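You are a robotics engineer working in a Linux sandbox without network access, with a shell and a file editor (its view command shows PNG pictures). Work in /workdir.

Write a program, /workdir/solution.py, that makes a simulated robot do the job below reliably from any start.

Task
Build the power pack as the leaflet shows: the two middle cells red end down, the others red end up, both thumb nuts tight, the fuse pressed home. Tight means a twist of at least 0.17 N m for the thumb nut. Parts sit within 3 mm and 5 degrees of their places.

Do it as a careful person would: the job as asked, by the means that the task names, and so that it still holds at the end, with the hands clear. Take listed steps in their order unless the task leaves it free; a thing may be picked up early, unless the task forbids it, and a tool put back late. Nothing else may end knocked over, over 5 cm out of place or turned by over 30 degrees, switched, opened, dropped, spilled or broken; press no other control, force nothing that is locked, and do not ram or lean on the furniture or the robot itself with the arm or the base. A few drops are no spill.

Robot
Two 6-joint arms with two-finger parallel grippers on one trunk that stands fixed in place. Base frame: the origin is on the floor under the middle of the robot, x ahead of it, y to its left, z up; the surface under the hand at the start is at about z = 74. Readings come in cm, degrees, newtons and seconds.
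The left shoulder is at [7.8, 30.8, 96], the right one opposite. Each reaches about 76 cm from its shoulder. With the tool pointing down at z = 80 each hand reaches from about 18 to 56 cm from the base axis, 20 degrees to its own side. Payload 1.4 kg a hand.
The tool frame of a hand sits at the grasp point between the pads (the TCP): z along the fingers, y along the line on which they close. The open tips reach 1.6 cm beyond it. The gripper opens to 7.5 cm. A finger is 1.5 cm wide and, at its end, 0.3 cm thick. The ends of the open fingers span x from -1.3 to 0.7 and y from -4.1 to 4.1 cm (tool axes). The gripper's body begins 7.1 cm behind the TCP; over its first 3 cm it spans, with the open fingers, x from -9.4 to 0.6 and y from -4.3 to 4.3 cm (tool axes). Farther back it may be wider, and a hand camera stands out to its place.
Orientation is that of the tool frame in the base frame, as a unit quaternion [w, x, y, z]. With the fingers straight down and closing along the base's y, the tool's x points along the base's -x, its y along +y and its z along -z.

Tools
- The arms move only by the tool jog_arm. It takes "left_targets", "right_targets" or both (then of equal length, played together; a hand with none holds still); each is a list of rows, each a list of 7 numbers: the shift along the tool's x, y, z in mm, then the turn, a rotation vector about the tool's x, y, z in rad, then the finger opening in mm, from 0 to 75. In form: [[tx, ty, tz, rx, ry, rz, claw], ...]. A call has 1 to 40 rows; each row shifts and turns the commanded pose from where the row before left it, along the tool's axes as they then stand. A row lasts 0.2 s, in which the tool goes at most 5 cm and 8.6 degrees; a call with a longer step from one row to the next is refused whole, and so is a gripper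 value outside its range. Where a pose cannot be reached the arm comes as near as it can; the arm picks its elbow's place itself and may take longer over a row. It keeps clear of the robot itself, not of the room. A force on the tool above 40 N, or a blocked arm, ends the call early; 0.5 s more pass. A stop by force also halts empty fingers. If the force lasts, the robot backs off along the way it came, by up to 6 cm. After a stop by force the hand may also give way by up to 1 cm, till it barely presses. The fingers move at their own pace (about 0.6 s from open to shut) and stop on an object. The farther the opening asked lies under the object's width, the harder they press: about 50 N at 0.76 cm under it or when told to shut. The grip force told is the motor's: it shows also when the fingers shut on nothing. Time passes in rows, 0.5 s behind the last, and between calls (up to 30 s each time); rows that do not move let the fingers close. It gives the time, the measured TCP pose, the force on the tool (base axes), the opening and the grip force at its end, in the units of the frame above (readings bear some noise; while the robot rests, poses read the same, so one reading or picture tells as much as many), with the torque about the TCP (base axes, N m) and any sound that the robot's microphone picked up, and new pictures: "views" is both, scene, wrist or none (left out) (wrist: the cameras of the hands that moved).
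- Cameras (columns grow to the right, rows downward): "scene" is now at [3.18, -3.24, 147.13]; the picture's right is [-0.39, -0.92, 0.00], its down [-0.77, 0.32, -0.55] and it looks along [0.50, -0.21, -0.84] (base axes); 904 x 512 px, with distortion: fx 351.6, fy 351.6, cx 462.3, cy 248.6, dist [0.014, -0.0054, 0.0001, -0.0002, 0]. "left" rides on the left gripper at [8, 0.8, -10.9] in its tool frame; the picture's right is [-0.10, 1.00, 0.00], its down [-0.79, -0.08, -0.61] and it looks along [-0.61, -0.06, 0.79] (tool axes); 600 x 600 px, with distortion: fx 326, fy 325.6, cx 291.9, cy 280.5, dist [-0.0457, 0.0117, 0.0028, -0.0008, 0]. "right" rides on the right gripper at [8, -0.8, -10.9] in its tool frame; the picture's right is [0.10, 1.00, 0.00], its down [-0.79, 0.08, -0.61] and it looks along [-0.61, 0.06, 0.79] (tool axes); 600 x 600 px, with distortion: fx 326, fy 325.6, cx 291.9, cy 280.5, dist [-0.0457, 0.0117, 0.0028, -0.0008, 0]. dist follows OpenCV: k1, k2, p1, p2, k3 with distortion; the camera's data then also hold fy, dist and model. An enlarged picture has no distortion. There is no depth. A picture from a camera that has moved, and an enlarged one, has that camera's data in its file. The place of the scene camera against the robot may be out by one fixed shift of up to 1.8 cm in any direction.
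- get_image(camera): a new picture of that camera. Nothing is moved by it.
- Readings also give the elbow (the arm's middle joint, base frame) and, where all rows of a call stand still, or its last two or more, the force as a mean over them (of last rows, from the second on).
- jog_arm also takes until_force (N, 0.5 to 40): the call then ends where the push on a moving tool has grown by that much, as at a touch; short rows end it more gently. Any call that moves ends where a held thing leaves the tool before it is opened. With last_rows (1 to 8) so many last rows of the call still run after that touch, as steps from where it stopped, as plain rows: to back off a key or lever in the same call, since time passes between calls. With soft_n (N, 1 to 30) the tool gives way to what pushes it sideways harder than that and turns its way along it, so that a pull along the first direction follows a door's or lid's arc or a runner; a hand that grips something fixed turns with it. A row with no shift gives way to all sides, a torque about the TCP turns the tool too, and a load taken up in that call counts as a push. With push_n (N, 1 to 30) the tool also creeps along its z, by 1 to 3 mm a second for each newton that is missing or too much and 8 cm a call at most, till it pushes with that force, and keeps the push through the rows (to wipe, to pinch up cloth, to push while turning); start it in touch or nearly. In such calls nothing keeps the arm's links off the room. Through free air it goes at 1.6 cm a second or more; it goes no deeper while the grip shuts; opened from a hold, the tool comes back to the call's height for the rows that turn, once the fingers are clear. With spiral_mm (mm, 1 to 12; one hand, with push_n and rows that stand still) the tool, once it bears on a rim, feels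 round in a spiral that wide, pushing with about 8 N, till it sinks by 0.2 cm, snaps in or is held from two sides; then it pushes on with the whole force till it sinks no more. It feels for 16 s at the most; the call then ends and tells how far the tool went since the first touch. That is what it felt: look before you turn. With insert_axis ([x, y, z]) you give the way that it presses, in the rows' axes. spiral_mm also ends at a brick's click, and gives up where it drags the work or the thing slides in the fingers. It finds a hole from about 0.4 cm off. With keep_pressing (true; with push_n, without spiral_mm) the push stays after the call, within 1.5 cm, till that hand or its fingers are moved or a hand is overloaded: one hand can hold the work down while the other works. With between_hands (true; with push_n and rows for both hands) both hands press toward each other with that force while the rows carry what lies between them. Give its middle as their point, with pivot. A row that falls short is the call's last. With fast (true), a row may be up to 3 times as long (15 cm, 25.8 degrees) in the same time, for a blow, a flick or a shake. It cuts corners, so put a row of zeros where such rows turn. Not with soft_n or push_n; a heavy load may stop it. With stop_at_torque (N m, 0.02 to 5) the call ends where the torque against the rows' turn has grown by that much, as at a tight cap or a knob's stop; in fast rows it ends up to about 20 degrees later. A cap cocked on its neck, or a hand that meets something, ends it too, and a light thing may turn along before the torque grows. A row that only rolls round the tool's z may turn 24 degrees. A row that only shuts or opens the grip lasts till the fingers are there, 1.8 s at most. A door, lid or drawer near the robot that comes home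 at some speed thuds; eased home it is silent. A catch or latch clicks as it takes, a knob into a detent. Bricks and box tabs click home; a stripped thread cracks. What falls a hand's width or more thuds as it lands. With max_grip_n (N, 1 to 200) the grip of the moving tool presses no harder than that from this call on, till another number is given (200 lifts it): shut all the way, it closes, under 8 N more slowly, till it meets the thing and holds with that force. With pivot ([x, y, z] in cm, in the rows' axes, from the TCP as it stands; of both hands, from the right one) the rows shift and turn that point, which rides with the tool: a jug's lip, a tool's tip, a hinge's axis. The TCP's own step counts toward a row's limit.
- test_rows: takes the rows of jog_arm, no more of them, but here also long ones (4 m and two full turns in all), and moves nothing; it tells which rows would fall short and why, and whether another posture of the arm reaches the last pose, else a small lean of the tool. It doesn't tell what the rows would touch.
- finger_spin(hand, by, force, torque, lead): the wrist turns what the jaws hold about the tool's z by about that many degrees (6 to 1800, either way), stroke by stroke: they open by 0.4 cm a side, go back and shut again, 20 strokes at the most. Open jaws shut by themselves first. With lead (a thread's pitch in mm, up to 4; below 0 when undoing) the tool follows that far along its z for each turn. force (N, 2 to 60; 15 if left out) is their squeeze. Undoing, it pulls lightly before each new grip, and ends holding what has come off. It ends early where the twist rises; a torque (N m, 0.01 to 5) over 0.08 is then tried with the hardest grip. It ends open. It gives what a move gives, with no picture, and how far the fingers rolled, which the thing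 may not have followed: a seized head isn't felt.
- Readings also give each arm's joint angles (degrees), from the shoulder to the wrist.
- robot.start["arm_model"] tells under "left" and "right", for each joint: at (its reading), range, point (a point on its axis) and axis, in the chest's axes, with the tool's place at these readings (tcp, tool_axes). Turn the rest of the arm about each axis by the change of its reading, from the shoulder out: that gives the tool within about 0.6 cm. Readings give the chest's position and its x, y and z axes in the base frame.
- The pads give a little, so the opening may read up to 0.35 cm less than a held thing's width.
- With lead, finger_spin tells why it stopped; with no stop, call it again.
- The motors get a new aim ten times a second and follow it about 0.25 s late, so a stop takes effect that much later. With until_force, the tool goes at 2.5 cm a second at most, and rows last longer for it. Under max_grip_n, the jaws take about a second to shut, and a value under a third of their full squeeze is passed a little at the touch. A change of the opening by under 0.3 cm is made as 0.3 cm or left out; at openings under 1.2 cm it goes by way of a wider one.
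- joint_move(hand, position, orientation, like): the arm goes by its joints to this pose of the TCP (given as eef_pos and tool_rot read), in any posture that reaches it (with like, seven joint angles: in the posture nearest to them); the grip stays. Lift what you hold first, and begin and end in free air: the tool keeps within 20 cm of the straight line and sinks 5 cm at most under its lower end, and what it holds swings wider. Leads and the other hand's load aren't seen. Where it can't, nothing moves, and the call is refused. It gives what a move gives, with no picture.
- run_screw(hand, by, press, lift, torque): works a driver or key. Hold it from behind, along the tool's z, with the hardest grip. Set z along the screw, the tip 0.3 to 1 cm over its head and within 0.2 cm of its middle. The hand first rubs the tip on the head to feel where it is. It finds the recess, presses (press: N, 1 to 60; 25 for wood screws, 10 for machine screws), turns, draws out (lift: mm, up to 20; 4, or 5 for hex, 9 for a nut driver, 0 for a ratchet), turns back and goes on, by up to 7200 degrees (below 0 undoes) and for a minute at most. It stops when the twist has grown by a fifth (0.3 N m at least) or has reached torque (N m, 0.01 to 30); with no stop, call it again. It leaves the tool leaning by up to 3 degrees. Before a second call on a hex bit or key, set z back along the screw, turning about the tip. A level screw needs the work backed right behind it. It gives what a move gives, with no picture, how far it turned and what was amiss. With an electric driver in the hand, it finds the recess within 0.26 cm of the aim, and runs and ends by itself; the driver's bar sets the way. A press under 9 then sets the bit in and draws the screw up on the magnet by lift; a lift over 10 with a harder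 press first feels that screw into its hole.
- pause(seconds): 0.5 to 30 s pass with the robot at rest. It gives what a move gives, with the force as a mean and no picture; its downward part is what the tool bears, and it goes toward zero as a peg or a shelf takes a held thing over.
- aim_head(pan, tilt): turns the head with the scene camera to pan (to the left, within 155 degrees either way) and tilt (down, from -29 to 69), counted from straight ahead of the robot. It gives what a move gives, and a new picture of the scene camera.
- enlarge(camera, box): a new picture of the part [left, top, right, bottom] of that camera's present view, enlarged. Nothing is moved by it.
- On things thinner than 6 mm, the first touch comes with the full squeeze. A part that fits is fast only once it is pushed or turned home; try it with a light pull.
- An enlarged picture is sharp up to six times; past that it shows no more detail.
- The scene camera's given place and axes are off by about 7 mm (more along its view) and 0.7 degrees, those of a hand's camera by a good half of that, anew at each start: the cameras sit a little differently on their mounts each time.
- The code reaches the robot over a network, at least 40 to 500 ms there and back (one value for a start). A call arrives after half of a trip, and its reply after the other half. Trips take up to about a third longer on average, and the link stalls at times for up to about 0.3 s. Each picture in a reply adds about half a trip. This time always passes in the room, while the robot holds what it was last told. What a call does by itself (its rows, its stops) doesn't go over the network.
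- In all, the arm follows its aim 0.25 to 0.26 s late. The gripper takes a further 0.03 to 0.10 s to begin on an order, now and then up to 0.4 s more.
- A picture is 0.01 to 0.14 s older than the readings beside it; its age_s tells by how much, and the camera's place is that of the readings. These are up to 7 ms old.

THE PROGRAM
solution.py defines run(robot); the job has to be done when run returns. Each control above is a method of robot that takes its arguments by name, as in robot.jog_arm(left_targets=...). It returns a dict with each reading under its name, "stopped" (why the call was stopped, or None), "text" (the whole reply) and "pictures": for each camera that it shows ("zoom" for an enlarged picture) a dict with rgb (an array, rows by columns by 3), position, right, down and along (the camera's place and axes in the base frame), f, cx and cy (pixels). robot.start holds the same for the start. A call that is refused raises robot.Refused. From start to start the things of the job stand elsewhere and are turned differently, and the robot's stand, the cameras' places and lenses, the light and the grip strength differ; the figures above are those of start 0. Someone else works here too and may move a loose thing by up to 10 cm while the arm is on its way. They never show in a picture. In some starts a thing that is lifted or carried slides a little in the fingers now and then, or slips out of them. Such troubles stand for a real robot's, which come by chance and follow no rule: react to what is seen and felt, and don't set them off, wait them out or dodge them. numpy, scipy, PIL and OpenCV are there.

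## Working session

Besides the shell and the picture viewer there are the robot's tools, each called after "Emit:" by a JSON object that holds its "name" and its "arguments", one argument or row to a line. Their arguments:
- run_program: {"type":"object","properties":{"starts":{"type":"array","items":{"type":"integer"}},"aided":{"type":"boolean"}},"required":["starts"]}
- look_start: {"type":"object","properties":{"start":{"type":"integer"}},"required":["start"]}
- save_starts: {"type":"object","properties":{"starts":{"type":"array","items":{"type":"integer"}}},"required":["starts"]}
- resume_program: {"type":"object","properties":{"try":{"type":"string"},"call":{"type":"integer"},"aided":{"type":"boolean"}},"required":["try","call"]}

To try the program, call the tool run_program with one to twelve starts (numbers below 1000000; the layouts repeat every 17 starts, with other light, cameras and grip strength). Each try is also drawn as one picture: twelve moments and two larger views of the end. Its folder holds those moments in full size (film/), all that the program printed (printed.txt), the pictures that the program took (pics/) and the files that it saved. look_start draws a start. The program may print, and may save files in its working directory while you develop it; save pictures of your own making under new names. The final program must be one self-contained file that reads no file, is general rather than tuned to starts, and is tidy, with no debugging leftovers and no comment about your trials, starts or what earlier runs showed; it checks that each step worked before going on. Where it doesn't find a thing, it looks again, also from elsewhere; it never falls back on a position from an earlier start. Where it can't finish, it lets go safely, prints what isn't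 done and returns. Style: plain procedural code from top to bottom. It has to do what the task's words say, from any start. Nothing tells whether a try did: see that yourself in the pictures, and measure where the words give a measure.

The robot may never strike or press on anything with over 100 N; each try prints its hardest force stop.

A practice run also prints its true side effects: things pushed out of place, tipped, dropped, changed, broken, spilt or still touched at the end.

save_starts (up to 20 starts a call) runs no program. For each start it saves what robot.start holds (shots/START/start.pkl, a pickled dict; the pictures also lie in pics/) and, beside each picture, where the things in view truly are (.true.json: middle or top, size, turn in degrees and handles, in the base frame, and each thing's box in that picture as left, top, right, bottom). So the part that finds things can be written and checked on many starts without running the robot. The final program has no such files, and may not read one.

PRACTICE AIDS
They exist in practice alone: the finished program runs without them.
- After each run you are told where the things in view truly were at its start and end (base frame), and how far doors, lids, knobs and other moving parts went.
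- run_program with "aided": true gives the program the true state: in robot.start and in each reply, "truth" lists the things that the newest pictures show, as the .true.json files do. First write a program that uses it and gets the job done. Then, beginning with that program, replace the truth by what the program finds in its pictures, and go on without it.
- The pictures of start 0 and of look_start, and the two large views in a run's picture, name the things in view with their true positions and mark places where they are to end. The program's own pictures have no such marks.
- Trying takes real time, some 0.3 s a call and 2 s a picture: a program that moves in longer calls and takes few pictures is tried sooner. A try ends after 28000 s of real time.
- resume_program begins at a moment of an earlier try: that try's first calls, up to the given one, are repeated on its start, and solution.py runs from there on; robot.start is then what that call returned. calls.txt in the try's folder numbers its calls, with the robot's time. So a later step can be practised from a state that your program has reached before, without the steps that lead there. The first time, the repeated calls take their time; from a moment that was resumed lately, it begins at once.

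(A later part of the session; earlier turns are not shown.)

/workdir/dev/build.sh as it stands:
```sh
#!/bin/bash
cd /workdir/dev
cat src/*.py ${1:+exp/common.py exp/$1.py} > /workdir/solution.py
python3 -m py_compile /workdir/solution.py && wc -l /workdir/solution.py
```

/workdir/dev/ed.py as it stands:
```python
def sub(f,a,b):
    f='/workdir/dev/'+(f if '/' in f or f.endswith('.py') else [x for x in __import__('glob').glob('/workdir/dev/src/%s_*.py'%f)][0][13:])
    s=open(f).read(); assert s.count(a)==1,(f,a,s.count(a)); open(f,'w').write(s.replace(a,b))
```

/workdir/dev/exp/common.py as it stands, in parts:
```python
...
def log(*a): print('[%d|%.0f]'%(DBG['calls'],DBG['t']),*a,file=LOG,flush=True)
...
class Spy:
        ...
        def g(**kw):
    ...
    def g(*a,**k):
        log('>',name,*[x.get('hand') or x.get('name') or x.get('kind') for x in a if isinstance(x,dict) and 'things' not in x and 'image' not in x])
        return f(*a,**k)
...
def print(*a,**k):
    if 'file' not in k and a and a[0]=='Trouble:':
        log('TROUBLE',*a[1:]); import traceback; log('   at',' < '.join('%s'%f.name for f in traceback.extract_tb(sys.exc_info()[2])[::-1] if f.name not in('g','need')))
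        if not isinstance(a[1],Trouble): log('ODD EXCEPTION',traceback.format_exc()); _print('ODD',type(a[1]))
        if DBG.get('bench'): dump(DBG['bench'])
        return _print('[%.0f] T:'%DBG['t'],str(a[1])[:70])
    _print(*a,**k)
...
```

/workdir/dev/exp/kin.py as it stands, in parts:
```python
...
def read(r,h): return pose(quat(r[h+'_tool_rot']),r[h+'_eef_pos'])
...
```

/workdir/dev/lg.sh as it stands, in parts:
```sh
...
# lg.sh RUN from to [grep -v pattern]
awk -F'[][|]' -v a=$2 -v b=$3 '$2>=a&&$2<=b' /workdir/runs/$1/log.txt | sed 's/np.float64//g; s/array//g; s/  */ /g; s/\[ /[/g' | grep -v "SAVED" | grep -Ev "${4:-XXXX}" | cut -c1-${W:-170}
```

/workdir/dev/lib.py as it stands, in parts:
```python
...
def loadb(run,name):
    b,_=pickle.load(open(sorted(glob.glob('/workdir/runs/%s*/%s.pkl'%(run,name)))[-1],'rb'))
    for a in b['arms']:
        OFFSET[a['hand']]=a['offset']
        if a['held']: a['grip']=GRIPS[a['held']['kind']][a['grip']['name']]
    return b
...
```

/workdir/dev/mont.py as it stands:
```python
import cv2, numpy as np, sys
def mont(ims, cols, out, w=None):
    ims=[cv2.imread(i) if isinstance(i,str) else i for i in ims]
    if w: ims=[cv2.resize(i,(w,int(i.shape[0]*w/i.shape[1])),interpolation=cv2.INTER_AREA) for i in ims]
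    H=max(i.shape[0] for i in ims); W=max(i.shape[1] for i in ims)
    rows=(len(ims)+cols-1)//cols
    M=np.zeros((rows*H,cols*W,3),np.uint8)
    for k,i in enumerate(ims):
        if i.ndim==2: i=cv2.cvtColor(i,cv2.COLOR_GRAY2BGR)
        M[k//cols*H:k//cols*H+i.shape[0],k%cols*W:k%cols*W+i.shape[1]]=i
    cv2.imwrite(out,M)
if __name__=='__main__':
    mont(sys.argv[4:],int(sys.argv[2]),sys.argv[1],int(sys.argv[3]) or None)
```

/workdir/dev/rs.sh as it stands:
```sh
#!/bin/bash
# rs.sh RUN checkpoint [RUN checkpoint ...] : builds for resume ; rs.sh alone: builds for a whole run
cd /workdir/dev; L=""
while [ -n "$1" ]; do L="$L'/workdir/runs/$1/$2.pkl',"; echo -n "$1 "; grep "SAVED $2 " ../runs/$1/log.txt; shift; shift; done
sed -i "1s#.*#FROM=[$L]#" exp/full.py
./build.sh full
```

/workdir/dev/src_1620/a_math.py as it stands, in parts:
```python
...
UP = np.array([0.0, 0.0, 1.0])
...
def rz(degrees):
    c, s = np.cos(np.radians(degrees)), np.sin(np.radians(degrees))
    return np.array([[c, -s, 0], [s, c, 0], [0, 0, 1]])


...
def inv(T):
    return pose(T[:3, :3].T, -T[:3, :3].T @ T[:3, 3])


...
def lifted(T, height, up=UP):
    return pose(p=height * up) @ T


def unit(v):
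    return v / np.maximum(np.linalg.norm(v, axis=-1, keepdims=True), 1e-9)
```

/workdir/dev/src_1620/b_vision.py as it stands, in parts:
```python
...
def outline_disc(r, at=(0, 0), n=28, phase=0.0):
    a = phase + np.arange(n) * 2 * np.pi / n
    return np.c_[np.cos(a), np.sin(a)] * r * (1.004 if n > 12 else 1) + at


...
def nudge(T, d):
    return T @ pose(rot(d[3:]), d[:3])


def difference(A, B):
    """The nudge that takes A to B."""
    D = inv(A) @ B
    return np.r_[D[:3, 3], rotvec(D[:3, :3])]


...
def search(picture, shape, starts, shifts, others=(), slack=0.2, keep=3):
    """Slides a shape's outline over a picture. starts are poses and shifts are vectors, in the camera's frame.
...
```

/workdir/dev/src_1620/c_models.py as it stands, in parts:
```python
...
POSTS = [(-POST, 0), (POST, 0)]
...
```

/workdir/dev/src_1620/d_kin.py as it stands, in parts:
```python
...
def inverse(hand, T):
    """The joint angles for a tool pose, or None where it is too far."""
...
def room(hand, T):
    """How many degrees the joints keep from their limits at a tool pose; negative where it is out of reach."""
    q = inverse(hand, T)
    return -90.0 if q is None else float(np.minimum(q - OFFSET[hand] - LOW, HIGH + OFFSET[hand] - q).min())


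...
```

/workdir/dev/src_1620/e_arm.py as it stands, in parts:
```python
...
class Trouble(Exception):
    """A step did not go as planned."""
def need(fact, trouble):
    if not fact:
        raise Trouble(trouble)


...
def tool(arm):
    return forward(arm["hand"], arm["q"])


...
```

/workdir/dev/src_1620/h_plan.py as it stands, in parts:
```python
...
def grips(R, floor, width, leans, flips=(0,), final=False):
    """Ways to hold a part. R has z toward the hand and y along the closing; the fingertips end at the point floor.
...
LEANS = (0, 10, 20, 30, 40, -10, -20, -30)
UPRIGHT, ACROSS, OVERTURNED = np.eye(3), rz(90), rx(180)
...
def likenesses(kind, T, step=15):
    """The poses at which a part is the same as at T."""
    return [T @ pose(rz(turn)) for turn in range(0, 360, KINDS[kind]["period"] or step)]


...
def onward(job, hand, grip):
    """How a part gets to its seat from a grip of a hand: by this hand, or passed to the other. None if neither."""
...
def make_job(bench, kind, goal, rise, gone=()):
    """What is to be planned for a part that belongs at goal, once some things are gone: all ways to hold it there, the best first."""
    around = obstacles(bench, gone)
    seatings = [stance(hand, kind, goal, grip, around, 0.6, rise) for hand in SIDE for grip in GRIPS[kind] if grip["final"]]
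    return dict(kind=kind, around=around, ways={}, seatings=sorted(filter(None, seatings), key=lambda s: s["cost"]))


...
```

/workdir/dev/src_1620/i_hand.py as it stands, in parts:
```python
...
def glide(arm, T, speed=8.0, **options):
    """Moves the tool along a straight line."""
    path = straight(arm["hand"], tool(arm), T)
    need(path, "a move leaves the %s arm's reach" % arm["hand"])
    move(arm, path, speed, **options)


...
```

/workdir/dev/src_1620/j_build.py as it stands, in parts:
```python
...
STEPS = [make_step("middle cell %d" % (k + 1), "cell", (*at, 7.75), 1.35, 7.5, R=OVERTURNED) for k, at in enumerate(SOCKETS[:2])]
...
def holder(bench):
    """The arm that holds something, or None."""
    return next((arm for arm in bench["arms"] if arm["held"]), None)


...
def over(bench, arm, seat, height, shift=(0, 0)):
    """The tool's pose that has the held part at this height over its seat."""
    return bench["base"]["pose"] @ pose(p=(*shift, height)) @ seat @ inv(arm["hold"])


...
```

```bash
cd /workdir/dev; cat exp/full.py; cat > t_bias.py <<'E'
exec(open('lib.py').read())
import re
rows=[]
for f in sorted(glob.glob('/workdir/runs/05[4-7]*/log.txt')):
    r=f.split('/')[-2]; rec={}; lean=None; nf=0
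    for l in open(f):
        m=re.search(r'grasp (\w+) nut lean (\S+)',l)
        if m: lean=int(m.group(2)); hand=m.group(1); nf=0
        m=re.search(r'ENTER thumb nut (\d) \[([^]]*)\] (\w+) \[([^]]*)\]',l)
        if m:
            k=int(m.group(1)); v=[float(x) for x in m.group(4).split()][:3]
            if m.group(3)=='True': rec[k]=dict(hand=hand,lean=lean,enter=v,nf=nf)
            else: nf+=1
        m=re.search(r'SINK True \[([^]]*)\]',l)
        if m and rec and 'sink' not in rec[max(rec)]: rec[max(rec)]['sink']=[float(x) for x in m.group(1).split()][:3]
        m=re.search(r'SEAT nut \[([^]]*)\]',l)
        if m and rec and 'seat' not in rec[max(rec)]: rec[max(rec)]['seat']=[float(x) for x in m.group(1).split()]
    for k,d in rec.items():
        try: b=loadb(r,'s%d'%(10+2*k))
        except Exception as e: continue
        a=b['arms'][d['hand']=='left']; C=inv(b['base']['pose'])@tool(a)@a['mount']
        u=unit(np.r_[C[:2,3]-POSTS[k-1],0]); w=np.cross(UP,u)
        B=np.array([u,w,UP])
        rows.append([d['lean'],d['hand']=='left',k,d['nf'],*(B@d['enter']),*(B@d['sink']),*(B@d['seat'])])
        print(r[:13].ljust(14),d['hand'][0],d['lean'],k,d['nf'],u[:2],B@d['enter'],B@d['sink'],B@d['seat'])
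rows=np.array(rows)
for lean in (0,10):
    for h in (0,1):
        s=rows[(rows[:,0]==lean)&(rows[:,1]==h)]; print(lean,h,len(s),s[:,4:].mean(0),s[:,4:].std(0))
E
python3 t_bias.py
```

```text
FROM=[]
_persist=persist; _open=open_bench; _run=run; _solve=solve_offsets; _find=find_missing
def solve_offsets(arms,sightings,base):
    r=_solve(arms,sightings,base); log('  calib',len(sightings),'rms %.2f'%r[1],r[0][:3,3]); return r
def find_missing(bench,picture,kinds):
    n=len(bench['things']); _find(bench,picture,kinds)
    log('  found',[(t['kind'],middle_of(t).round(1).tolist()) for t in bench['things'][n:]],'missing',missing(bench,COUNTS))
    shot(picture,[(shape_of(t),t['pose'],[]) for t in bench['things'] if np.linalg.norm(t['pose'][:3,3]-picture['frame'][:3,3])>15 and (inv(picture['frame'])@t['pose'])[2,3]>10],'find')
def open_bench(robot,arms,gaze):
    if FROM:
        b=load(robot,min(FROM,key=lambda f:sum(abs(a['q']-a['offset']-inverse(a['hand'],read_pose(robot.start,a['hand']))).sum()+abs(a['width']-robot.start[a['hand']+'_grip_width']) for a in pickle.load(open(f,'rb'))[0]['arms']))); DBG['skip']=b.get('done',0); DBG['bench']=b
        for a in b['arms']: a['lens']=dict(a['lens'],rgb=np.zeros((600,600,0)))
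        if b.get('trouble'): DBG['retry']=True
        b.setdefault('last_seen',{}); b.setdefault('gaze',GAZES[0])
        return b
    b=DBG['bench']=_open(robot,arms,gaze); b['done']=0; save(b,'s0'); return b
def persist(bench,action,*d):
    if DBG.get('skip'): DBG['skip']-=1; return True
    if DBG.pop('retry',0): bench['trouble']=False; clear_hands(bench); survey(bench); holder(bench) or hunt(bench,missing(bench,PARTS),False)
    log('==',action.__name__,d and d[0]['name']); ok=_persist(bench,action,*d)
    if ok: bench['done']+=1; save(bench,'s%d'%bench['done'])
    return ok
def dump(bench):
    bench['trouble']=True; save(bench,'t%d'%DBG['calls']); bench['trouble']=False; pickle.dump(DBG.get('tracks'),open('tracks%d.pkl'%DBG['calls'],'wb'))
def run(robot):
    try: _run(Spy(robot))
    except (Exception,SystemExit):
        import traceback; log(traceback.format_exc()); _print(traceback.format_exc()[-500:])
        if DBG.get('bench'): dump(DBG['bench'])
_make_arm=make_arm
def make_arm(robot,hand): return None if FROM else _make_arm(robot,hand)
054_start28    r 10 1 2 [ 0.9  -0.43] [0.13 0.03 0.03] [ 0.11 -0.08  0.07] [0.12 0.05 0.09]
054_start28    r 0 2 0 [ 0.1  -0.99] [0.08 0.01 0.01] [ 0.08 -0.01 -0.06] [-0.01  0.04 -0.01]
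054_start29    l 0 1 0 [-0.76  0.64] [0.   0.   0.06] [-0.01  0.04  0.03] [0.04 0.05 0.14]
054_start29    r 0 2 0 [ 0.14 -0.99] [ 0.02  0.03 -0.02] [ 0.05 -0.06 -0.06] [-0.01  0.02  0.01]
054_start30    r 10 1 0 [ 0.57 -0.82] [0.04 0.01 0.  ] [ 0.02 -0.    0.  ] [0.03 0.01 0.07]
054_start30    r 0 2 0 [ 0.12 -0.99] [0.07 0.04 0.04] [0.   0.01 0.03] [ 0.03 -0.02  0.12]
054_start33    r 0 1 0 [ 0.37 -0.93] [0.18 0.15 0.05] [0.07 0.13 0.05] [0.11 0.04 0.22]
054_start33    r 0 2 0 [ 0.92 -0.39] [ 0.12  0.08 -0.07] [ 0.06  0.07 -0.11] [0.06 0.06 0.05]
055_start100   l 0 1 0 [ 0.68 -0.73] [0.12 0.17 0.07] [0.03 0.1  0.12] [0.01 0.06 0.06]
055_start100   l 0 2 0 [ 0.84 -0.54] [-0.05  0.08 -0.02] [-0.03  0.12 -0.05] [0.07 0.07 0.06]
055_start102   r 10 1 0 [ 0.75 -0.66] [ 0.12 -0.04  0.04] [ 0.1  -0.03  0.06] [ 0.03 -0.02  0.  ]
055_start102   r 0 2 0 [0.82 0.57] [-0.07 -0.14  0.02] [-0.04 -0.06  0.04] [ 0.02 -0.    0.07]
055_start103   r 0 1 0 [-1.   -0.07] [ 0.16 -0.    0.02] [ 0.07  0.04 -0.03] [0.06 0.06 0.04]
055_start103   r 0 2 0 [-0.54  0.84] [0.03 0.1  0.12] [-0.02 -0.03  0.01] [-0.1   0.08 -0.15]
055_start104   r 0 1 0 [-0.32  0.95] [-0.05 -0.05  0.08] [ 0.03 -0.03  0.09] [-0.01  0.01  0.09]
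055_start104   r 0 2 0 [ 0.73 -0.68] [0.12 0.   0.  ] [ 0.08 -0.02 -0.04] [0.08 0.02 0.08]
055_start105   r 0 1 0 [-0.98  0.19] [ 0.06  0.09 -0.06] [ 0.07  0.07 -0.05] [ 0.07 -0.01  0.04]
055_start105   r -10 2 0 [ 0.99 -0.12] [-0.06 -0.03  0.03] [-0.01 -0.    0.04] [0.02 0.   0.08]
055_start106   r 0 1 0 [-0.99 -0.1 ] [ 0.07 -0.05  0.05] [ 0.05 -0.01  0.02] [0.06 0.01 0.11]
055_start106   r 10 2 0 [-0.76  0.65] [-0.02 -0.07  0.13] [-0.05 -0.07  0.13] [ 0.   -0.06 -0.02]
056_start107   r 10 2 0 [ 0.09 -1.  ] [ 0.1  -0.11  0.01] [ 0.08 -0.13  0.02] [ 0.08 -0.03  0.09]
056_start108   r 0 1 0 [0.94 0.35] [0.14 0.   0.05] [0.06 0.01 0.04] [-0.03 -0.06 -0.08]
056_start109   r 0 1 0 [1.   0.08] [-0.02 -0.13  0.  ] [-0.02 -0.09  0.  ] [-0.06  0.01 -0.09]
056_start110   r 10 2 0 [ 0.16 -0.99] [0.12 0.04 0.01] [0.11 0.02 0.01] [0.08 0.03 0.07]
057_start2011  r 0 1 0 [0.93 0.38] [-0.02 -0.08 -0.03] [-0.06 -0.05 -0.01] [ 0.01 -0.    0.02]
057_start2011  r 0 2 0 [-0.94 -0.35] [ 0.06 -0.02  0.01] [ 0.03 -0.09  0.03] [-0.01 -0.07 -0.05]
057_start2012  l 10 1 3 [-0.99  0.1 ] [0.16 0.12 0.12] [0.12 0.1  0.12] [0.04 0.05 0.1 ]
057_start2012  r 0 2 0 [0.93 0.36] [-0.02 -0.09  0.01] [-0.05 -0.04 -0.01] [ 0.03 -0.04  0.03]
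057_start2013  l 10 1 0 [-0.98 -0.19] [0.05 0.03 0.05] [ 0.05 -0.02  0.08] [ 0.06 -0.02  0.11]
057_start2014  r 10 1 8 [ 0.77 -0.63] [ 0.19 -0.01  0.05] [ 0.15 -0.04  0.08] [ 0.13 -0.03  0.06]
057_start2014  r 0 2 0 [ 0.13 -0.99] [0.14 0.07 0.  ] [ 0.09  0.02 -0.04] [ 0.02  0.04 -0.02]
057_start2015  r 10 1 0 [ 0.31 -0.95] [0.14 0.06 0.01] [0.15 0.   0.01] [ 0.11 -0.02  0.06]
057_start2015  r 0 2 0 [ 0.07 -1.  ] [0.16 0.07 0.  ] [ 0.    0.05 -0.02] [ 0.02  0.04 -0.04]
057_start2016  r 10 1 0 [ 0.39 -0.92] [ 0.02 -0.02  0.2 ] [ 0.01 -0.1   0.  ] [ 0.02 -0.06 -0.02]
057_start2016  r 10 2 0 [ 0.12 -0.99] [0.04 0.02 0.09] [ 0.02 -0.03  0.09] [ 0.05 -0.02  0.1 ]
057_start2017  r 10 1 1 [ 0.9  -0.44] [ 0.12 -0.06  0.04] [ 0.12 -0.04  0.04] [0.13 0.01 0.09]
057_start2017  r 0 2 0 [0.94 0.35] [ 0.05 -0.1  -0.03] [-0.05 -0.11 -0.07] [ 0.03 -0.04  0.02]
057_start2018  l 0 1 0 [ 0.82 -0.58] [ 0.1  -0.07 -0.01] [ 0.12 -0.08 -0.02] [ 0.03 -0.06 -0.1 ]
057_start2018  r 0 2 0 [ 0.98 -0.18] [ 0.19  0.01 -0.07] [ 0.09 -0.08 -0.07] [ 0.05 -0.    0.04]
057_start2019  r 0 1 0 [-0.45 -0.9 ] [0.08 0.21 0.  ] [0.04 0.1  0.04] [0.18 0.07 0.29]
057_start2019  r 0 2 0 [ 0.1 -1. ] [ 0.13  0.05 -0.06] [ 0.07  0.02 -0.06] [0.05 0.02 0.03]
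057_start2020  l 0 1 0 [ 0.83 -0.56] [0.04 0.   0.13] [0.03 0.02 0.09] [0.13 0.03 0.11]
057_start2020  r 0 2 0 [ 0.14 -0.99] [ 0.15  0.08 -0.07] [ 0.08  0.02 -0.07] [0.01 0.06 0.  ]
057_start2021  l 10 1 0 [ 1.   -0.09] [0.18 0.02 0.07] [0.15 0.06 0.09] [0.06 0.09 0.05]
057_start2021  l 0 2 2 [-0.79  0.61] [ 0.03 -0.14 -0.02] [ 0.07 -0.08 -0.04] [ 0.09 -0.08  0.01]
057_start2022  r 0 1 0 [ 0.37 -0.93] [0.04 0.1  0.05] [0.06 0.07 0.05] [0.08 0.04 0.17]
057_start2022  r 0 2 0 [ 0.6 -0.8] [ 0.08  0.09 -0.07] [ 0.09  0.03 -0.09] [0.07 0.05 0.06]
0 0 26 [ 0.07  0.02  0.    0.04 -0.   -0.02  0.03  0.02  0.04] [0.07 0.08 0.05 0.05 0.06 0.05 0.05 0.04 0.09]
0 1 6 [0.04 0.01 0.04 0.03 0.02 0.02 0.06 0.01 0.05] [0.06 0.1  0.06 0.05 0.08 0.06 0.04 0.06 0.08]
10 0 11 [ 0.09 -0.01  0.06  0.07 -0.05  0.05  0.07 -0.01  0.05] [0.06 0.05 0.06 0.06 0.04 0.04 0.04 0.03 0.04]
10 1 3 [0.13 0.05 0.08 0.11 0.05 0.1  0.05 0.04 0.09] [0.06 0.04 0.03 0.04 0.05 0.02 0.01 0.04 0.03]
```

```bash
cd /workdir/dev; cat src/m_run.py
```

```text
# ----------------------------------------------------------------------------- keeping track of the bench

def open_bench(robot, arms, gaze):
    """Parks the arms, calibrates them and the head's camera by the base, and finds all things."""
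    for arm in arms:
        move(arm, between(arm["q"], park_pose(arm["hand"])), 20)
    picture = prepare(overview(robot, gaze))
    seen = spot(picture, "base", [], table_top(picture), spread=(2, 2, 2, 0.7, 0.7, 8), least=0.6)
    need(seen, "the base is not in sight")
    base = dict(kind="base", pose=calibrate(arms, level(seen[0])))
    bench = dict(robot=robot, arms=arms, base=base, things=[base], gaze=gaze, head_error=base["pose"] @ inv(seen[0]),
                 last_seen={}, reserved=np.zeros(MAP_SIZE[::-1], np.uint8))
    chart_bench(bench, dict(picture, frame=bench["head_error"] @ picture["frame"]))
    return bench


def missing(bench, kinds):
    return [kind for kind in kinds if lack(bench, kind)]


def lookouts(bench, place, count):
    """Arms and poses of their hands, well clear of everything, from which a place is seen."""
    arm = bench["arms"][int(place[1] > 0)]
    poses = [forward(arm["hand"], q) for q in sighting_poses(arm["hand"], place, count)]
    return [(arm, T) for T in poses if gap(hand_at(T, 7.5), obstacles(bench)) > 2.5]


def go_and_stand(bench, arm, T):
    arm["claw"] = 7.5
    travel(bench, arm, T)


def size_up(bench, part, eye):
    """Looks from another side at a part that was seen from eye alone, to tell how far off it lies."""
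    place, rest = middle_of(part), company(bench, [part])
    ray = unit(place - eye)

    def merit(lookout):
        camera = lookout[1] @ lookout[0]["mount"]
        outline = contour(shape_of(part), inv(camera) @ part["pose"], in_sight(dict(frame=camera), part["pose"], 8, rest))[0]
        return len(outline) * min(np.linalg.norm(np.cross(ray, unit(place - camera[:3, 3]))), 0.5)

    for arm, T in sorted(lookouts(bench, place, 8), key=merit)[-1:]:
        go_and_stand(bench, arm, T)
        picture = close_look(bench, arm, [part], 3.5)
        T, score = seek(picture, part["kind"], rest, place, [lifted(part["pose"], slide, ray) for slide in (0, -1, 1)])
        if score > 0.6:
            part["pose"] = T
            sight_line = unit(middle_of(part) - picture["frame"][:3, 3])
            miss, slope = np.cross(ray, place - middle_of(part)), np.cross(ray, sight_line)
            part["pose"] = lifted(T, np.clip(miss @ slope / (slope @ slope + 0.08), -1.5, 1.5), sight_line)
        elif score < 0.35:
            forget(bench, part)


def look_for(bench, arm, kinds):
    """Looks from where a hand stands for the missing parts of these kinds."""
    wide, things, known = hand_picture(arm, 0, 0, np.inf), bench["things"], len(bench["things"])
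    for kind in missing(bench, kinds):
        flat = spot(wide, kind, things, bench["table"], lack(bench, kind), least=0.7)
        seats = [bench["base"]["pose"] @ step["seat"] for step in STEPS if step["kind"] == kind and not part_of(bench, step)]
        for place in [T[:3, 3] for T in flat] + odd_places(wide, kind, things, bench["table"])[:lack(bench, kind) + 1]:
            if lack(bench, kind):
                T, score = seek(look(arm, [place], np.ptp(kind_body(kind)["points"]) / 2 + 4), kind, things, place, flat + seats)
                things += [dict(kind=kind, pose=T, askew=True, fallen=True)] if score > 0.68 else []
    for part in things[known:]:
        size_up(bench, part, wide["frame"][:3, 3])


def hunt(bench, kinds, afar=True):
    """Looks with the hands' cameras for the missing parts of these kinds: where they were last seen, then all over the table."""
    places = [bench["last_seen"][kind][:2] for kind in kinds if kind in bench["last_seen"]] + [bench["base"]["pose"][:2, 3]]
    for x, y in places + afar * [(30, -3), (30, 3), (50, -8), (50, 8), (34, -30), (34, 28), (55, -35), (55, 25)]:
        for arm, T in lookouts(bench, np.array([x, y, TABLE]), 3) if missing(bench, kinds) else ():
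            if missing(bench, kinds):
                go_and_stand(bench, arm, T)
                look_for(bench, arm, kinds)
    bench["last_seen"].clear()


def survey(bench):
    """Looks from the head whether all is where it was, and forgets the parts that are not."""
    picture = prepare(overview(bench["robot"], bench["gaze"]))
    picture["frame"] = bench["head_error"] @ picture["frame"]
    shape, rest, T = pack_shape(bench), company(bench, pack(bench)), bench["base"]["pose"]
    found, score = track(picture, shape, T, (0,), 1.0, rest, (1, 1, 0.3, 0.5, 0.5, 3))
    if score < 0.6:
        found, score = max((found, score), track(picture, shape, T, range(-45, 46, 9), 11, [], (1, 1, 0.3, 0.5, 0.5, 5), slack=0.4),
                           key=lambda f: f[1])
    if score > 0.45 and np.linalg.norm(found - T) > 0.6:
        set_base(bench, level(found))
    for thing in standing(bench, pack(bench)):
        if thing["kind"] in COUNTS:
            hidden = len(contour(shape_of(thing), inv(picture["frame"]) @ thing["pose"],
                                 in_sight(picture, thing["pose"], 8, company(bench, [thing])))[0]) < 30
            seen = dict(thing)
            if not locate(dict(bench, things=company(bench, [thing])), picture, seen, 1.0) and not hidden:
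                forget(bench, thing)
            elif np.linalg.norm((middle_of(seen) - middle_of(thing))[:2]) > 0.8:
                thing.update(seen)
    find_missing(bench, picture, FIXTURES)


def clear_hands(bench):
    """Notes what has slipped out of the fingers, lifts the hands off the work and parks them."""
    company(bench)
    for arm in bench["arms"]:
        set_fingers(arm, arm["claw"])
        if has_lost(arm):
            forget(bench, arm["held"])
            arm["held"] = None
        if not arm["held"] and arm["claw"] == 0:
            set_fingers(arm, arm["width"] + 1.0)
        if tool(arm)[2, 3] < TABLE + 16:
            T = forward(arm["hand"], raised(arm["hand"], arm["q"], tool(arm)[2, 3] + 6))
            drive(arm, paced(arm, straight(arm["hand"], tool(arm), T) or [inverse(arm["hand"], T)], 6))
    for arm in bench["arms"]:
        renew_aim(arm)
        park(bench, arm)


def persist(bench, action, *details):
    """Does a piece of the work. After trouble, it takes stock and tries again, and shuns the grips that have failed.

    Tells whether it is done."""
    for grip in itertools.chain(*GRIPS.values()):
        grip["doubt"] = 0.0
    for attempt in range(7):
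        bench["tried"] = []
        try:
            if attempt:
                clear_hands(bench)
                survey(bench)
                lost = [kind for kind in PARTS if kind in bench["last_seen"]]
                if holder(bench) and (attempt > 1 or lost):
                    put_down(bench, holder(bench))
                hunt(bench, lost, afar=False)
            action(bench, *details)
            return True
        except Exception as trouble:
            print("Trouble:", trouble)
            for grip in bench["tried"]:
                grip["doubt"] += 0.6
    return False


def let_go(bench):
    """Puts down what is still held, and takes the hands away from the work."""
    for _ in range(3):
        try:
            clear_hands(bench)
            if not holder(bench):
                return
            put_down(bench, holder(bench))
        except Exception as trouble:
            print("Trouble:", trouble)


# ----------------------------------------------------------------------------- the job

def run(robot):
    arms, bench = [make_arm(robot, hand) for hand in ("right", "left")], None
    work = [("set up the base", ready_base, ())]
    for step in STEPS:
        work.append(("fit the " + step["name"], seat_part, (step,)))
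        work += [("tighten the " + step["name"], tighten, (step,))] * (step["kind"] == "nut")
    for gaze in GAZES:
        try:
            bench = bench or open_bench(robot, arms, gaze)
        except Exception as trouble:
            print("Trouble:", trouble)
    while bench and work and persist(bench, work[0][1], *work[0][2]):
        work.pop(0)
    if bench:
        let_go(bench)
    print("Not done: " + ", ".join(name for name, _, _ in work) if work else "The pack is built.")
```

```bash
cd /workdir/runs; for r in 054_start30 057_start2011 057_start2016 055_start105 057_start2021; do echo "## $r"; grep -n -B7 -A1 "TROUBLE" $r/log.txt | sed 's/np.float64//g; s/array//g; s/  */ /g; s/\[ /[/g' | cut -c1-170 | grep -v SAVED; done
```

```text
## 054_start30
102-[156|409] SEAT cell [-0.11 0. -0.2 ] tilt 2.4 [0.82, 0.96]
104-[156|409] == seat_part outer cell 3
105-[156|409] > pick_up cell left
106-[158|416] locate cell True [0.92] moved [-0.16 -0.01 -0.07] turn [0.45 1.18 0.82] at [48.59 11.85 74.05]
107-[160|421] grasp left cell lean 20 miss [0.15 0.09 0.18 -0.45 0.48 0.05] w 1.7 q [-24. 45. 82. 39. -9. -31.]
108-[162|423] hold cell score [0.44, 0.92] change [0.05 -0.05 -0.18 -0.93 -2.1 0.36] vs grip [0.19 -0.05 0. -0.93 -1.62 0.35] w 1.7
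109:[162|423] TROUBLE a place is out of the left arm's reach
110-[162|423] at travel < bring < place_part < seat_part < persist
--
120-[173|437] locate cell True [0.93] moved [0.01 0.03 0. ] turn [0.1 -0.14 3.37] at [56.69 9.21 74.19]
121-[173|437] locate holder True [1.0] moved [-0.29 0.06 0.09] turn [0.11 0.18 -0.78] at [45.65 11.92 74.15]
122-[173|437] locate frame True [1.0] moved [-0.01 -0. 0.03] turn [0.07 0.03 -0.01] at [30.54 8.63 74.05]
123-[173|437] locate fuse True [0.88] moved [0.04 -0.02 -0.07] turn [-0.04 -0.01 0.06] at [52.87 -17.59 74.38]
124-[173|437] locate nut True [0.9] moved [0.21 0. -0.08] turn [-0.06 0.08 2.88] at [28.12 -21.07 73.94]
125-[173|437] locate nut True [0.95] moved [0.16 -0.02 0.03] turn [0.09 -0.2 -3.33] at [37.31 -35.05 74.04]
126-[173|437] found [] missing []
127:[173|437] TROUBLE a place is out of the left arm's reach
128-[173|437] at travel < bring < place_part < seat_part < persist
## 057_start2011
259-[327|713] == seat_part thumb nut 1
260-[327|713] > pick_up nut right
261-[327|713] > renew_aim left
262-[331|724] locate nut True [0.98] moved [-0.02 0.12 0.13] turn [-0.35 0.36 -0.19] at [34.91 -22.89 74.14]
263-[334|730] grasp right nut lean 10 miss [-0.17 -0.03 0. -0.02 0.09 0.18] w 2.14 q [14. 26. 128. 17. 3. 13.]
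264-[336|732] hold nut score [0.1, 0.67, 0.81, 0.72, 0.82, 0.69] change [0.71 -0. -0.38 -0.45 -21.03 -0.09] vs grip [0.55 -0. -0.43 -0.45 -20.94 -0.09] w 2.14
265:[336|732] TROUBLE a place is out of the right arm's reach
266-[336|732] at travel < bring < place_part < seat_part < persist
## 057_start2016
22-[36|105] > put_down right wide cap
23-[38|109] hold wide cap score [0.97] change [-0. 0. 0. 0. -0. -0.] vs grip [-0.08 0.01 -0.19 -0.19 -0.1 0.11] w 5.85
24-[41|115] PLAN (([56.1, 1. ]), (165.0), (109.6)) (([41. , -13.5]), (-125.0), (0.7)) [('cell', ([44., -10.])), ('nut', ([42., -3.]))] 29.4s
25-[41|115] > pick_up cell right
26-[43|127] locate cell True [0.9] moved [0.1 -0.03 -0.01] turn [0.25 0.04 4.89] at [43.62 -10.21 74.18]
27-[46|133] grasp right cell lean 0 miss [0.14 0.18 0.16 -0.41 0.24 -0.23] w 1.68 q [33. 46. 81. 53. -0. -67.]
28-[47|135] STOP jog_arm stopped in row 6 (right hand): the held thing left the tool; the commanded pose is now the measured one
29:[48|136] TROUBLE something has slipped out of the right hand
30-[48|136] at drive < move < glide < lift < pick_up < set_aside < ready_base < persist
--
167-[228|522] == seat_part outer cell 4
168-[228|522] > pick_up cell left
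169-[228|522] > renew_aim right
170-[232|531] locate cell True [0.91] moved [0.35 -0.1 -0.39] turn [0.45 1.01 0.75] at [65.07 24.12 73.73]
171-[235|537] grasp left cell lean 30 miss [0.36 -0.05 0.16 -0.05 0.44 0.28] w 1.68 q [-6. 66. 45. 39. -3. -6.]
172-[237|540] hold cell score [0.69, 0.87] change [0.05 -0.02 -0.17 -0.14 -0.43 0.07] vs grip [0.41 -0.02 -0.01 -0.14 0.01 0.07] w 1.68
173:[237|540] TROUBLE a place is out of the left arm's reach
174-[237|540] at travel < bring < place_part < seat_part < persist
--
183-[248|551] locate narrow cap True [0.94] moved [0.14 -0.09 -0.23] turn [-0.7 0.82 0.45] at [42.6 -27.14 73.74]
184-[248|551] locate holder True [1.0] moved [-0.33 -0.16 0.08] turn [0.03 0.09 -0.92] at [50.58 15.51 74.18]
185-[248|551] locate frame True [1.0] moved [-0.01 -0.01 0.02] turn [0.04 -0.01 -0.01] at [37.57 12.3 74.04]
186-[248|551] locate fuse True [0.99] moved [0.01 -0.01 -0.01] turn [0.23 -0.05 0.2 ] at [35.66 -26. 74.45]
187-[248|551] locate nut True [0.83] moved [-0.04 -0.2 -0.04] turn [-0.02 -0.04 0.15] at [33.54 2.55 74.24]
188-[248|551] locate nut True [0.9] moved [0.03 -0.01 -0.07] turn [0.32 -0.12 4.14] at [37.21 -1.21 73.92]
189-[248|551] found [] missing []
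190:[248|551] TROUBLE a place is out of the left arm's reach
191-[248|551] at travel < bring < place_part < seat_part < persist
--
206-[257|558] found [] missing []
207-[257|558] > put_down left
208-[259|564] hold cell score [0.86, 0.87] change [-0. -0. -0. 0. -0. 0.] vs grip [0.41 -0.02 -0.01 -0.14 0.01 0.07] w 1.68
209-[262|570] > pick_up cell right
210-[264|580] > renew_aim right
211-[266|581] locate cell True [0.9] moved [-0.02 0.14 0.49] turn [-0.25 1.02 3.89] at [33.83 23.31 74.31]
212-[269|588] grasp right cell lean 30 miss [-0.71 -0.15 -0.58 0.27 -1.18 -0.1 ] w 3.2 q [62. 70. 38. 44. -1. -1.]
213:[269|588] TROUBLE the fingers do not get round the cell
214-[269|588] at grasp < grasp < pick_up < take < fetch < place_part < seat_part < persist
--
443-[504|1109] nut left -0.047 [40.95 -13.29] -125.7 [0.14, 0.18, 0.22, 0.22, 0.29, 0.34]
445-[505|1113] == seat_part thumb nut 2
446-[505|1113] > pick_up nut right
447-[505|1113] > renew_aim right
448-[507|1121] > renew_aim right
449-[509|1122] locate nut False [0.0, 0.0] moved [0. 0. 0.] turn [0. 0. 0.] at [37.11 -0.96 74.18]
450:[509|1122] TROUBLE the nut is not where it was
451-[509|1122] at find_again < pick_up < take < fetch < place_part < seat_part < persist
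## 055_start105
107-[151|368] SEAT cell [0.06 0.02 -0.32] tilt 1.5 [0.83, 0.91]
109-[151|368] == seat_part outer cell 4
110-[151|368] > pick_up cell left
111-[152|372] > renew_aim left
112-[154|373] locate cell True [0.87] moved [0.07 0.08 -0.37] turn [0.14 -0.16 1.09] at [55.05 18.89 73.81]
113-[158|383] grasp left cell lean 10 miss [-0.52 -0.03 -0.53 0.07 -0.96 0.13] w 3.19 q [-13. 63. 51. 58. 0. 4.]
114:[158|383] TROUBLE the fingers do not get round the cell
115-[158|383] at grasp < grasp < pick_up < take < fetch < place_part < seat_part < persist
## 057_start2021
139-[203|453] SEAT cell [-0.05 0.09 -0.21] tilt 1.9 [0.78, 0.88]
141-[203|453] == seat_part outer cell 4
142-[203|453] > pick_up cell left
143-[204|458] > renew_aim left
144-[206|459] locate cell True [0.87] moved [0.33 0.23 -0.04] turn [0.32 0.12 -8.95] at [64.32 13.73 74.13]
145-[210|468] grasp left cell lean 30 miss [-0.65 0.08 -0.56 -0.05 -0.67 0.01] w 3.2 q [-15. 69. 41. 41. 2. 4.]
146:[210|468] TROUBLE the fingers do not get round the cell
147-[210|468] at grasp < grasp < pick_up < take < fetch < place_part < seat_part < persist
```

```bash
cd /workdir/dev; cat src/d_kin.py src/a_math.py; cat > t_bring.py <<'E'
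exec(open('lib.py').read())
for r,t,k in (('054_start30','t423',4),('057_start2016','t540',5),('057_start2011','t732',10)):
    b=loadb(r,t); step=STEPS[k]; arm=holder(b)
    job=make_job(b,step['kind'],b['base']['pose']@step['seat'],step['rise'])
    s=onward(job,arm['hand'],arm['grip']); print(r,s['cost'],[(x['hand'][0],x['grip']['lean'],round(x['cost'],2)) for x in job['seatings']][:8])
    print(inverse(arm['hand'],s['tool']),inverse(arm['hand'],lifted(s['tool'],step['rise'])))
    L=sorted(likenesses(step['kind'],step['seat'],5),key=lambda A: np.linalg.norm(difference(b['base']['pose']@A,s['part'])[3:]))
    print([[round(room(arm['hand'],over(b,arm,A,h)),1) for h in (0,step['rise'])] for A in L[:9]], max(min(room(arm['hand'],over(b,arm,A,h)) for h in (0,step['rise'])) for A in L))
E
python3 t_bring.py | sed 's/np.float64//g'
```

```text
# ----------------------------------------------------------------------------- the arms' geometry
# Joint angles are counted as on the right arm, with the wrist's sideways joint from its middle.
# The true angles are the readings plus OFFSET, which is found by calibration.

SIDE = {"left": 1, "right": -1}
OTHER = {"left": "right", "right": "left"}
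LOW = np.array([-120, -60, 28, -86, -84, -115.0])
HIGH = np.array([120, 112, 171, 86, 84, 115.0])
OFFSET = {hand: np.zeros(6) for hand in SIDE}
AXES = (2, 1, 1, 1, 0, 2)


def link_frames(hand, q):
    """The frames of the six joints and of the tool."""
    steps = [pose(rz(q[0]), (6, 30 * SIDE[hand], 96)), pose(ry(q[1]), (2, 0, 0)), pose(ry(q[2]), (0, 0, 26.4)),
             pose(ry(q[3]), (-6, 0, 24.5)), pose(rx(q[4]), (0, 0, 7.4)), pose(rz(q[5])), pose(p=(4.4, 0, 16.625))]
    frames = [steps[0]]
    for step in steps[1:]:
        frames.append(frames[-1] @ step)
    return frames


def forward(hand, q):
    return link_frames(hand, q)[-1]


def jacobian(hand, q):
    """The tool's shift (cm) and turn (degrees) in base axes for a degree of each joint."""
    frames = link_frames(hand, q)
    axes = np.array([F[:3, a] for F, a in zip(frames, AXES)])
    arms = frames[-1][:3, 3] - np.array([F[:3, 3] for F in frames[:6]])
    return np.r_[np.radians(np.cross(axes, arms).T), axes.T]


def inverse(hand, T):
    """The joint angles for a tool pose, or None where it is too far."""
    wrist = T[:3, 3] - T[:3, :3] @ (4.4, 0, 16.625) - (6, 30 * SIDE[hand], 96)
    q1 = np.degrees(np.arctan2(wrist[1], wrist[0]))
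    M = rz(-q1) @ T[:3, :3]
    pitch = np.degrees(np.arctan2(M[0, 2], M[2, 2])) % 360
    q5 = np.degrees(np.arcsin(np.clip(-M[1, 2], -1, 1)))
    N = (ry(pitch) @ rx(q5)).T @ M
    out = np.hypot(wrist[0], wrist[1]) - 2 - 7.4 * np.sin(np.radians(pitch))
    up = wrist[2] - 7.4 * np.cos(np.radians(pitch))
    forearm = np.hypot(24.5, 6)
    c = (out ** 2 + up ** 2 - 26.4 ** 2 - forearm ** 2) / (2 * 26.4 * forearm)
    if abs(c) > 1:
        return None
    bend = np.arccos(c)
    q2 = np.degrees(np.arctan2(out, up) - np.arctan2(forearm * np.sin(bend), 26.4 + forearm * c))
    q3 = np.degrees(bend + np.arctan2(6, 24.5))
    return np.array([q1, q2, q3, pitch - q2 - q3, q5, np.degrees(np.arctan2(N[1, 0], N[0, 0]))])


def room(hand, T):
    """How many degrees the joints keep from their limits at a tool pose; negative where it is out of reach."""
    q = inverse(hand, T)
    return -90.0 if q is None else float(np.minimum(q - OFFSET[hand] - LOW, HIGH + OFFSET[hand] - q).min())


def pointing(yaw, lean=0.0):
    """The tool pointing down with its camera toward -x, its tip leaning away from the camera, then turned by yaw."""
    return rz(yaw) @ ry(180 - lean)


def read_pose(reply, hand):
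    w, x, y, z = reply[hand + "_tool_rot"]
    return pose(Rotation.from_quat([x, y, z, w]).as_matrix(), reply[hand + "_eef_pos"])
import contextlib
import functools
import itertools

import numpy as np
import cv2
from scipy.optimize import least_squares
from scipy.spatial import ConvexHull
from scipy.spatial.transform import Rotation

UP = np.array([0.0, 0.0, 1.0])
TABLE = 74.0


# ----------------------------------------------------------------------------- poses (cm, degrees)

def rot(v):
    return cv2.Rodrigues(np.array(v, float).reshape(3, 1))[0]


def rotvec(R):
    return Rotation.from_matrix(R).as_rotvec()


def rx(degrees):
    c, s = np.cos(np.radians(degrees)), np.sin(np.radians(degrees))
    return np.array([[1, 0, 0], [0, c, -s], [0, s, c]])


def ry(degrees):
    c, s = np.cos(np.radians(degrees)), np.sin(np.radians(degrees))
    return np.array([[c, 0, s], [0, 1, 0], [-s, 0, c]])


def rz(degrees):
    c, s = np.cos(np.radians(degrees)), np.sin(np.radians(degrees))
    return np.array([[c, -s, 0], [s, c, 0], [0, 0, 1]])


def pose(R=None, p=(0, 0, 0)):
    T = np.eye(4)
    if R is not None:
        T[:3, :3] = R
    T[:3, 3] = p
    return T


def inv(T):
    return pose(T[:3, :3].T, -T[:3, :3].T @ T[:3, 3])


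def rigid(T):
    """A pose freed of rounding errors."""
    return pose(rot(rotvec(T[:3, :3])), T[:3, 3])


def move_points(T, points):
    return np.asarray(points, float) @ T[:3, :3].T + T[:3, 3]


def lifted(T, height, up=UP):
    return pose(p=height * up) @ T


def unit(v):
    return v / np.maximum(np.linalg.norm(v, axis=-1, keepdims=True), 1e-9)Traceback (most recent call last):
  File "/workdir/dev/t_bring.py", line 3, in <module>
    b=loadb(r,t); step=STEPS[k]; arm=holder(b)
  File "<string>", line 23, in loadb
IndexError: list index out of range
```

```bash
cd /workdir/dev; ls /workdir/runs/054_start30/t[0-9]* /workdir/runs/057_start2016/t[0-9]* /workdir/runs/057_start2011/t[0-9]*
```

```text
/workdir/runs/054_start30/t162.pkl
/workdir/runs/054_start30/t173.pkl
/workdir/runs/057_start2011/t336.pkl
/workdir/runs/057_start2016/t237.pkl
/workdir/runs/057_start2016/t248.pkl
/workdir/runs/057_start2016/t269.pkl
/workdir/runs/057_start2016/t48.pkl
/workdir/runs/057_start2016/t509.pkl
```

```bash
cd /workdir/dev; sed -i "s/'t423'/'t162'/; s/'t540'/'t237'/; s/'t732'/'t336'/" t_bring.py; python3 t_bring.py | sed 's/np.float64//g'
```

```text
054_start30 1.472508230346677 [('r', 10, 0.59), ('r', 0, 0.8), ('r', 20, 0.94), ('r', -10, 1.1), ('l', 20, 1.47), ('r', 30, 1.62), ('l', 30, 1.65)]
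[-49.4   58.13  54.46  53.47  15.02  46.33] [-49.4   57.93  37.74  70.39  15.02  46.33]
[[20.2, -3.0], [18.1, -90.0], [22.0, 1.7], [15.7, -90.0], [23.7, 5.1], [12.9, -90.0], [25.1, 7.7], [26.4, 9.8], [9.8, -90.0]] 15.72325285266588
057_start2016 2.6871880655478533 [('r', 10, 0.62), ('r', 0, 0.83), ('r', 20, 0.94), ('r', -10, 1.48), ('r', 30, 2.12), ('l', 30, 2.69)]
[-49.65  60.96  50.56  52.5   25.75  56.46] [-49.65  61.64  32.15  70.23  25.75  56.46]
[[20.1, -1.0], [14.6, -90.0], [24.6, 7.9], [7.5, -90.0], [28.4, 13.8], [-4.1, -90.0], [31.6, 18.3], [34.3, 21.9], [-90.0, -90.0]] 32.3297562067469
057_start2011 0.4842211030696732 [('r', 10, 0.48), ('l', 10, 0.49), ('l', 0, 0.54), ('r', 0, 0.56), ('l', -10, 0.78), ('l', 20, 0.82), ('r', 20, 0.82), ('r', -10, 0.89)]
[42.67 45.1  69.64 55.51 -0.63 -1.95] [42.67 44.   64.9  61.35 -0.63 -1.95]
[[-90.0, -90.0], [-90.0, -90.0], [-90.0, -90.0], [-90.0, -90.0], [-90.0, -90.0], [-90.0, -90.0], [-90.0, -90.0], [-90.0, -90.0], [-90.0, -90.0]] 24.17936926116954
```

```bash
cd /workdir/dev; PYTHONPATH=. python3 - <<'E'
from ed import sub
sub('j','''    seat = min(likenesses(step["kind"], step["seat"], 5),
               key=lambda A: np.linalg.norm(difference(bench["base"]["pose"] @ A, seating["part"])[3:]))
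''','''    def cost(A):
        margin = min(room(arm["hand"], over(bench, arm, A, height)) for height in (0, step["rise"]))
        return np.linalg.norm(difference(bench["base"]["pose"] @ A, seating["part"])[3:]) + max(5 - margin, 0) / 2

    seat = min(likenesses(step["kind"], step["seat"], 5), key=cost)
''')
sub('j','''SHIFTS = [(0, 0)] * 2 + [r * rz(turn)[:2, 0] for r in (0.08, 0.15) for turn in (0, 180, 90, 270, 45, 225)]
''','''
# Where a part is tried, in the tool's axes. A picture tells least about the place along x, toward the camera.
SHIFTS = [(0, 0), (0, 0), (0.09, 0), (-0.09, 0), (0, 0.09), (0, -0.09), (0.18, 0), (-0.18, 0),
          (0.11, 0.12), (0.11, -0.12), (-0.07, 0.15), (-0.07, -0.15), (0.27, 0), (-0.27, 0)]
''')
sub('j','''    for shift in SHIFTS:
''','''    for shift in SHIFTS @ (inv(bench["base"]["pose"]) @ tool(arm))[:2, :2].T:
''')
sub('i','''    for height in (rise, 2.0):
        above = lifted(T, height, up)
        if np.linalg.norm(np.cross(tool(arm)[:3, 3] - above[:3, 3], up)) > 0.25 or height < rise:
            glide(arm, above)
        glide(arm, T, 6, free=False)
        miss = difference(tool(arm), T)
        if (abs(miss[:3]) < (0.25, 0.35, 0.25)).all():
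            break
    need((abs(miss[:3]) < (0.6, 0.7, 0.45)).all(), "the fingers do not get round the %s" % part["kind"])
''','''    miss, close, rough = np.zeros(6), (0.25, 0.35, 0.25), (0.6, 0.7, 0.45)
    for height, lead, slack in ((rise, 0, close), (2.0, 0, rough), (2.0, 0.7, rough)):
        above = lifted(T, height, up)
        if np.linalg.norm(np.cross(tool(arm)[:3, 3] - above[:3, 3], up)) > 0.25 or height < rise:
            glide(arm, above)
        glide(arm, nudge(T, lead * miss.clip(-0.7, 0.7)), 6, free=False)
        miss = difference(tool(arm), T)
        if (abs(miss[:3]) < slack).all():
            break
    else:
        raise Trouble("the fingers do not get round the %s" % part["kind"])
''')
sub('c','outline_disc(1.205)','outline_disc(1.211)')
sub('h','''    "nut": grips(UPRIGHT, (0, 0, 0.25), 2.38, LEANS, final=True) + grips(OVERTURNED, (0, 0, 1.27), 2.38, LEANS)
''','''    "nut": [dict(g, cost=g["cost"] + min(abs(g["lean"]) / 50, 0.4)) for g in grips(UPRIGHT, (0, 0, 0.25), 2.38, LEANS, final=True)]
           + grips(OVERTURNED, (0, 0, 1.27), 2.38, LEANS)
''')
E
sed -n 50,70p src/a_math.py; grep -n "def enter\|def grasp\|def bring" -A6 exp/common.py | head -50; (OMP_NUM_THREADS=1 timeout 560 python3 dry.py 0-7 > /tmp/dryA.txt 2>&1 & OMP_NUM_THREADS=1 timeout 560 python3 dry.py 8-16 > /tmp/dryB.txt 2>&1; wait); cut -c1-220 /tmp/dryA.txt /tmp/dryB.txt
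```

```text
def rigid(T):
    """A pose freed of rounding errors."""
    return pose(rot(rotvec(T[:3, :3])), T[:3, 3])


def move_points(T, points):
    return np.asarray(points, float) @ T[:3, :3].T + T[:3, 3]


def lifted(T, height, up=UP):
    return pose(p=height * up) @ T


def unit(v):
    return v / np.maximum(np.linalg.norm(v, axis=-1, keepdims=True), 1e-9)
85:def grasp(arm,part,grip,T,up,rise):
86-    try: _grasp(arm,part,grip,T,up,rise)
87-    finally: log('  grasp',arm['hand'],part['kind'],'lean',grip['lean'],'miss',dd(tool(arm),T),'w',arm['width'],'q',arm['q'].round())
88-def save(bench,name):
89-    b=dict(bench,robot=None,arms=[dict(a,robot=None,reply=None,lens=dict(a['lens'],rgb=np.zeros(a['lens']['rgb'].shape[:2]+(0,)))) for a in bench['arms']])
90-    pickle.dump((b,DBG['calls']),open('%s.pkl'%name,'wb')); log('SAVED',name,'call',DBG['calls'])
91-def load(robot,path):
--
108:def enter(bench,arm,step,seat,shift):
109-    ok=_enter(bench,arm,step,seat,shift); log(' ENTER',step['name'],np.round(shift,2),ok,seat_miss(bench,arm,seat),arm['reply'][arm['hand']+'_force']); return ok
110-_sink=sink
111-def sink(bench,arm,seat):
112-    ok=_sink(bench,arm,seat); log(' SINK',ok,seat_miss(bench,arm,seat),arm['reply'][arm['hand']+'_force']); return ok
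113-_print=print
114-def print(*a,**k):
0 The pack is built. cpu 20 (route 2) sim 963 room 18 24
1 The pack is built. cpu 17 (route 3) sim 995 room 16 25
2 The pack is built. cpu 22 (route 3) sim 910 room 11 22
3 The pack is built. cpu 18 (route 2) sim 875 room 10 21
4 The pack is built. cpu 33 (route 2) sim 928 room 17 23
5 The pack is built. cpu 39 (route 2) sim 973 room 9 24
6 The pack is built. cpu 32 (route 2) sim 1007 room 13 25
7 The pack is built. cpu 27 (route 2) sim 944 room 7 24
8 The pack is built. cpu 22 (route 2) sim 940 room 14 23
9 The pack is built. cpu 17 (route 3) sim 894 room 17 20
10 The pack is built. cpu 44 (route 3) sim 1041 room 8 28
11 The pack is built. cpu 31 (route 2) sim 1020 room 13 26
12 The pack is built. cpu 19 (route 2) sim 918 room 11 22
13 The pack is built. cpu 26 (route 3) sim 984 room 19 25
14 The pack is built. cpu 18 (route 3) sim 896 room 14 20
15 The pack is built. cpu 34 (route 2) sim 1002 room 13  Rce0v Lnu0v Lnu0v Rba30 [36,-2,87 a0.5] Rce-10 Lce20. Lce-10 Rce0. Lce0. Lce10. Lce0. Lce30. Lfr0. Rwi10. Rna10. Rbo10. Lnu0. (228) Lnu0. (224) DRAGr[ 2. -2.] Rfu1
    T1 x1 drag fuse
16 The pack is built. cpu 26 (route 2) sim 891 room 10 22
```

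```bash
cd /workdir/dev; rm -rf src_1730; cp -r src src_1730; ./rs.sh
```

```text
2713 /workdir/solution.py
```

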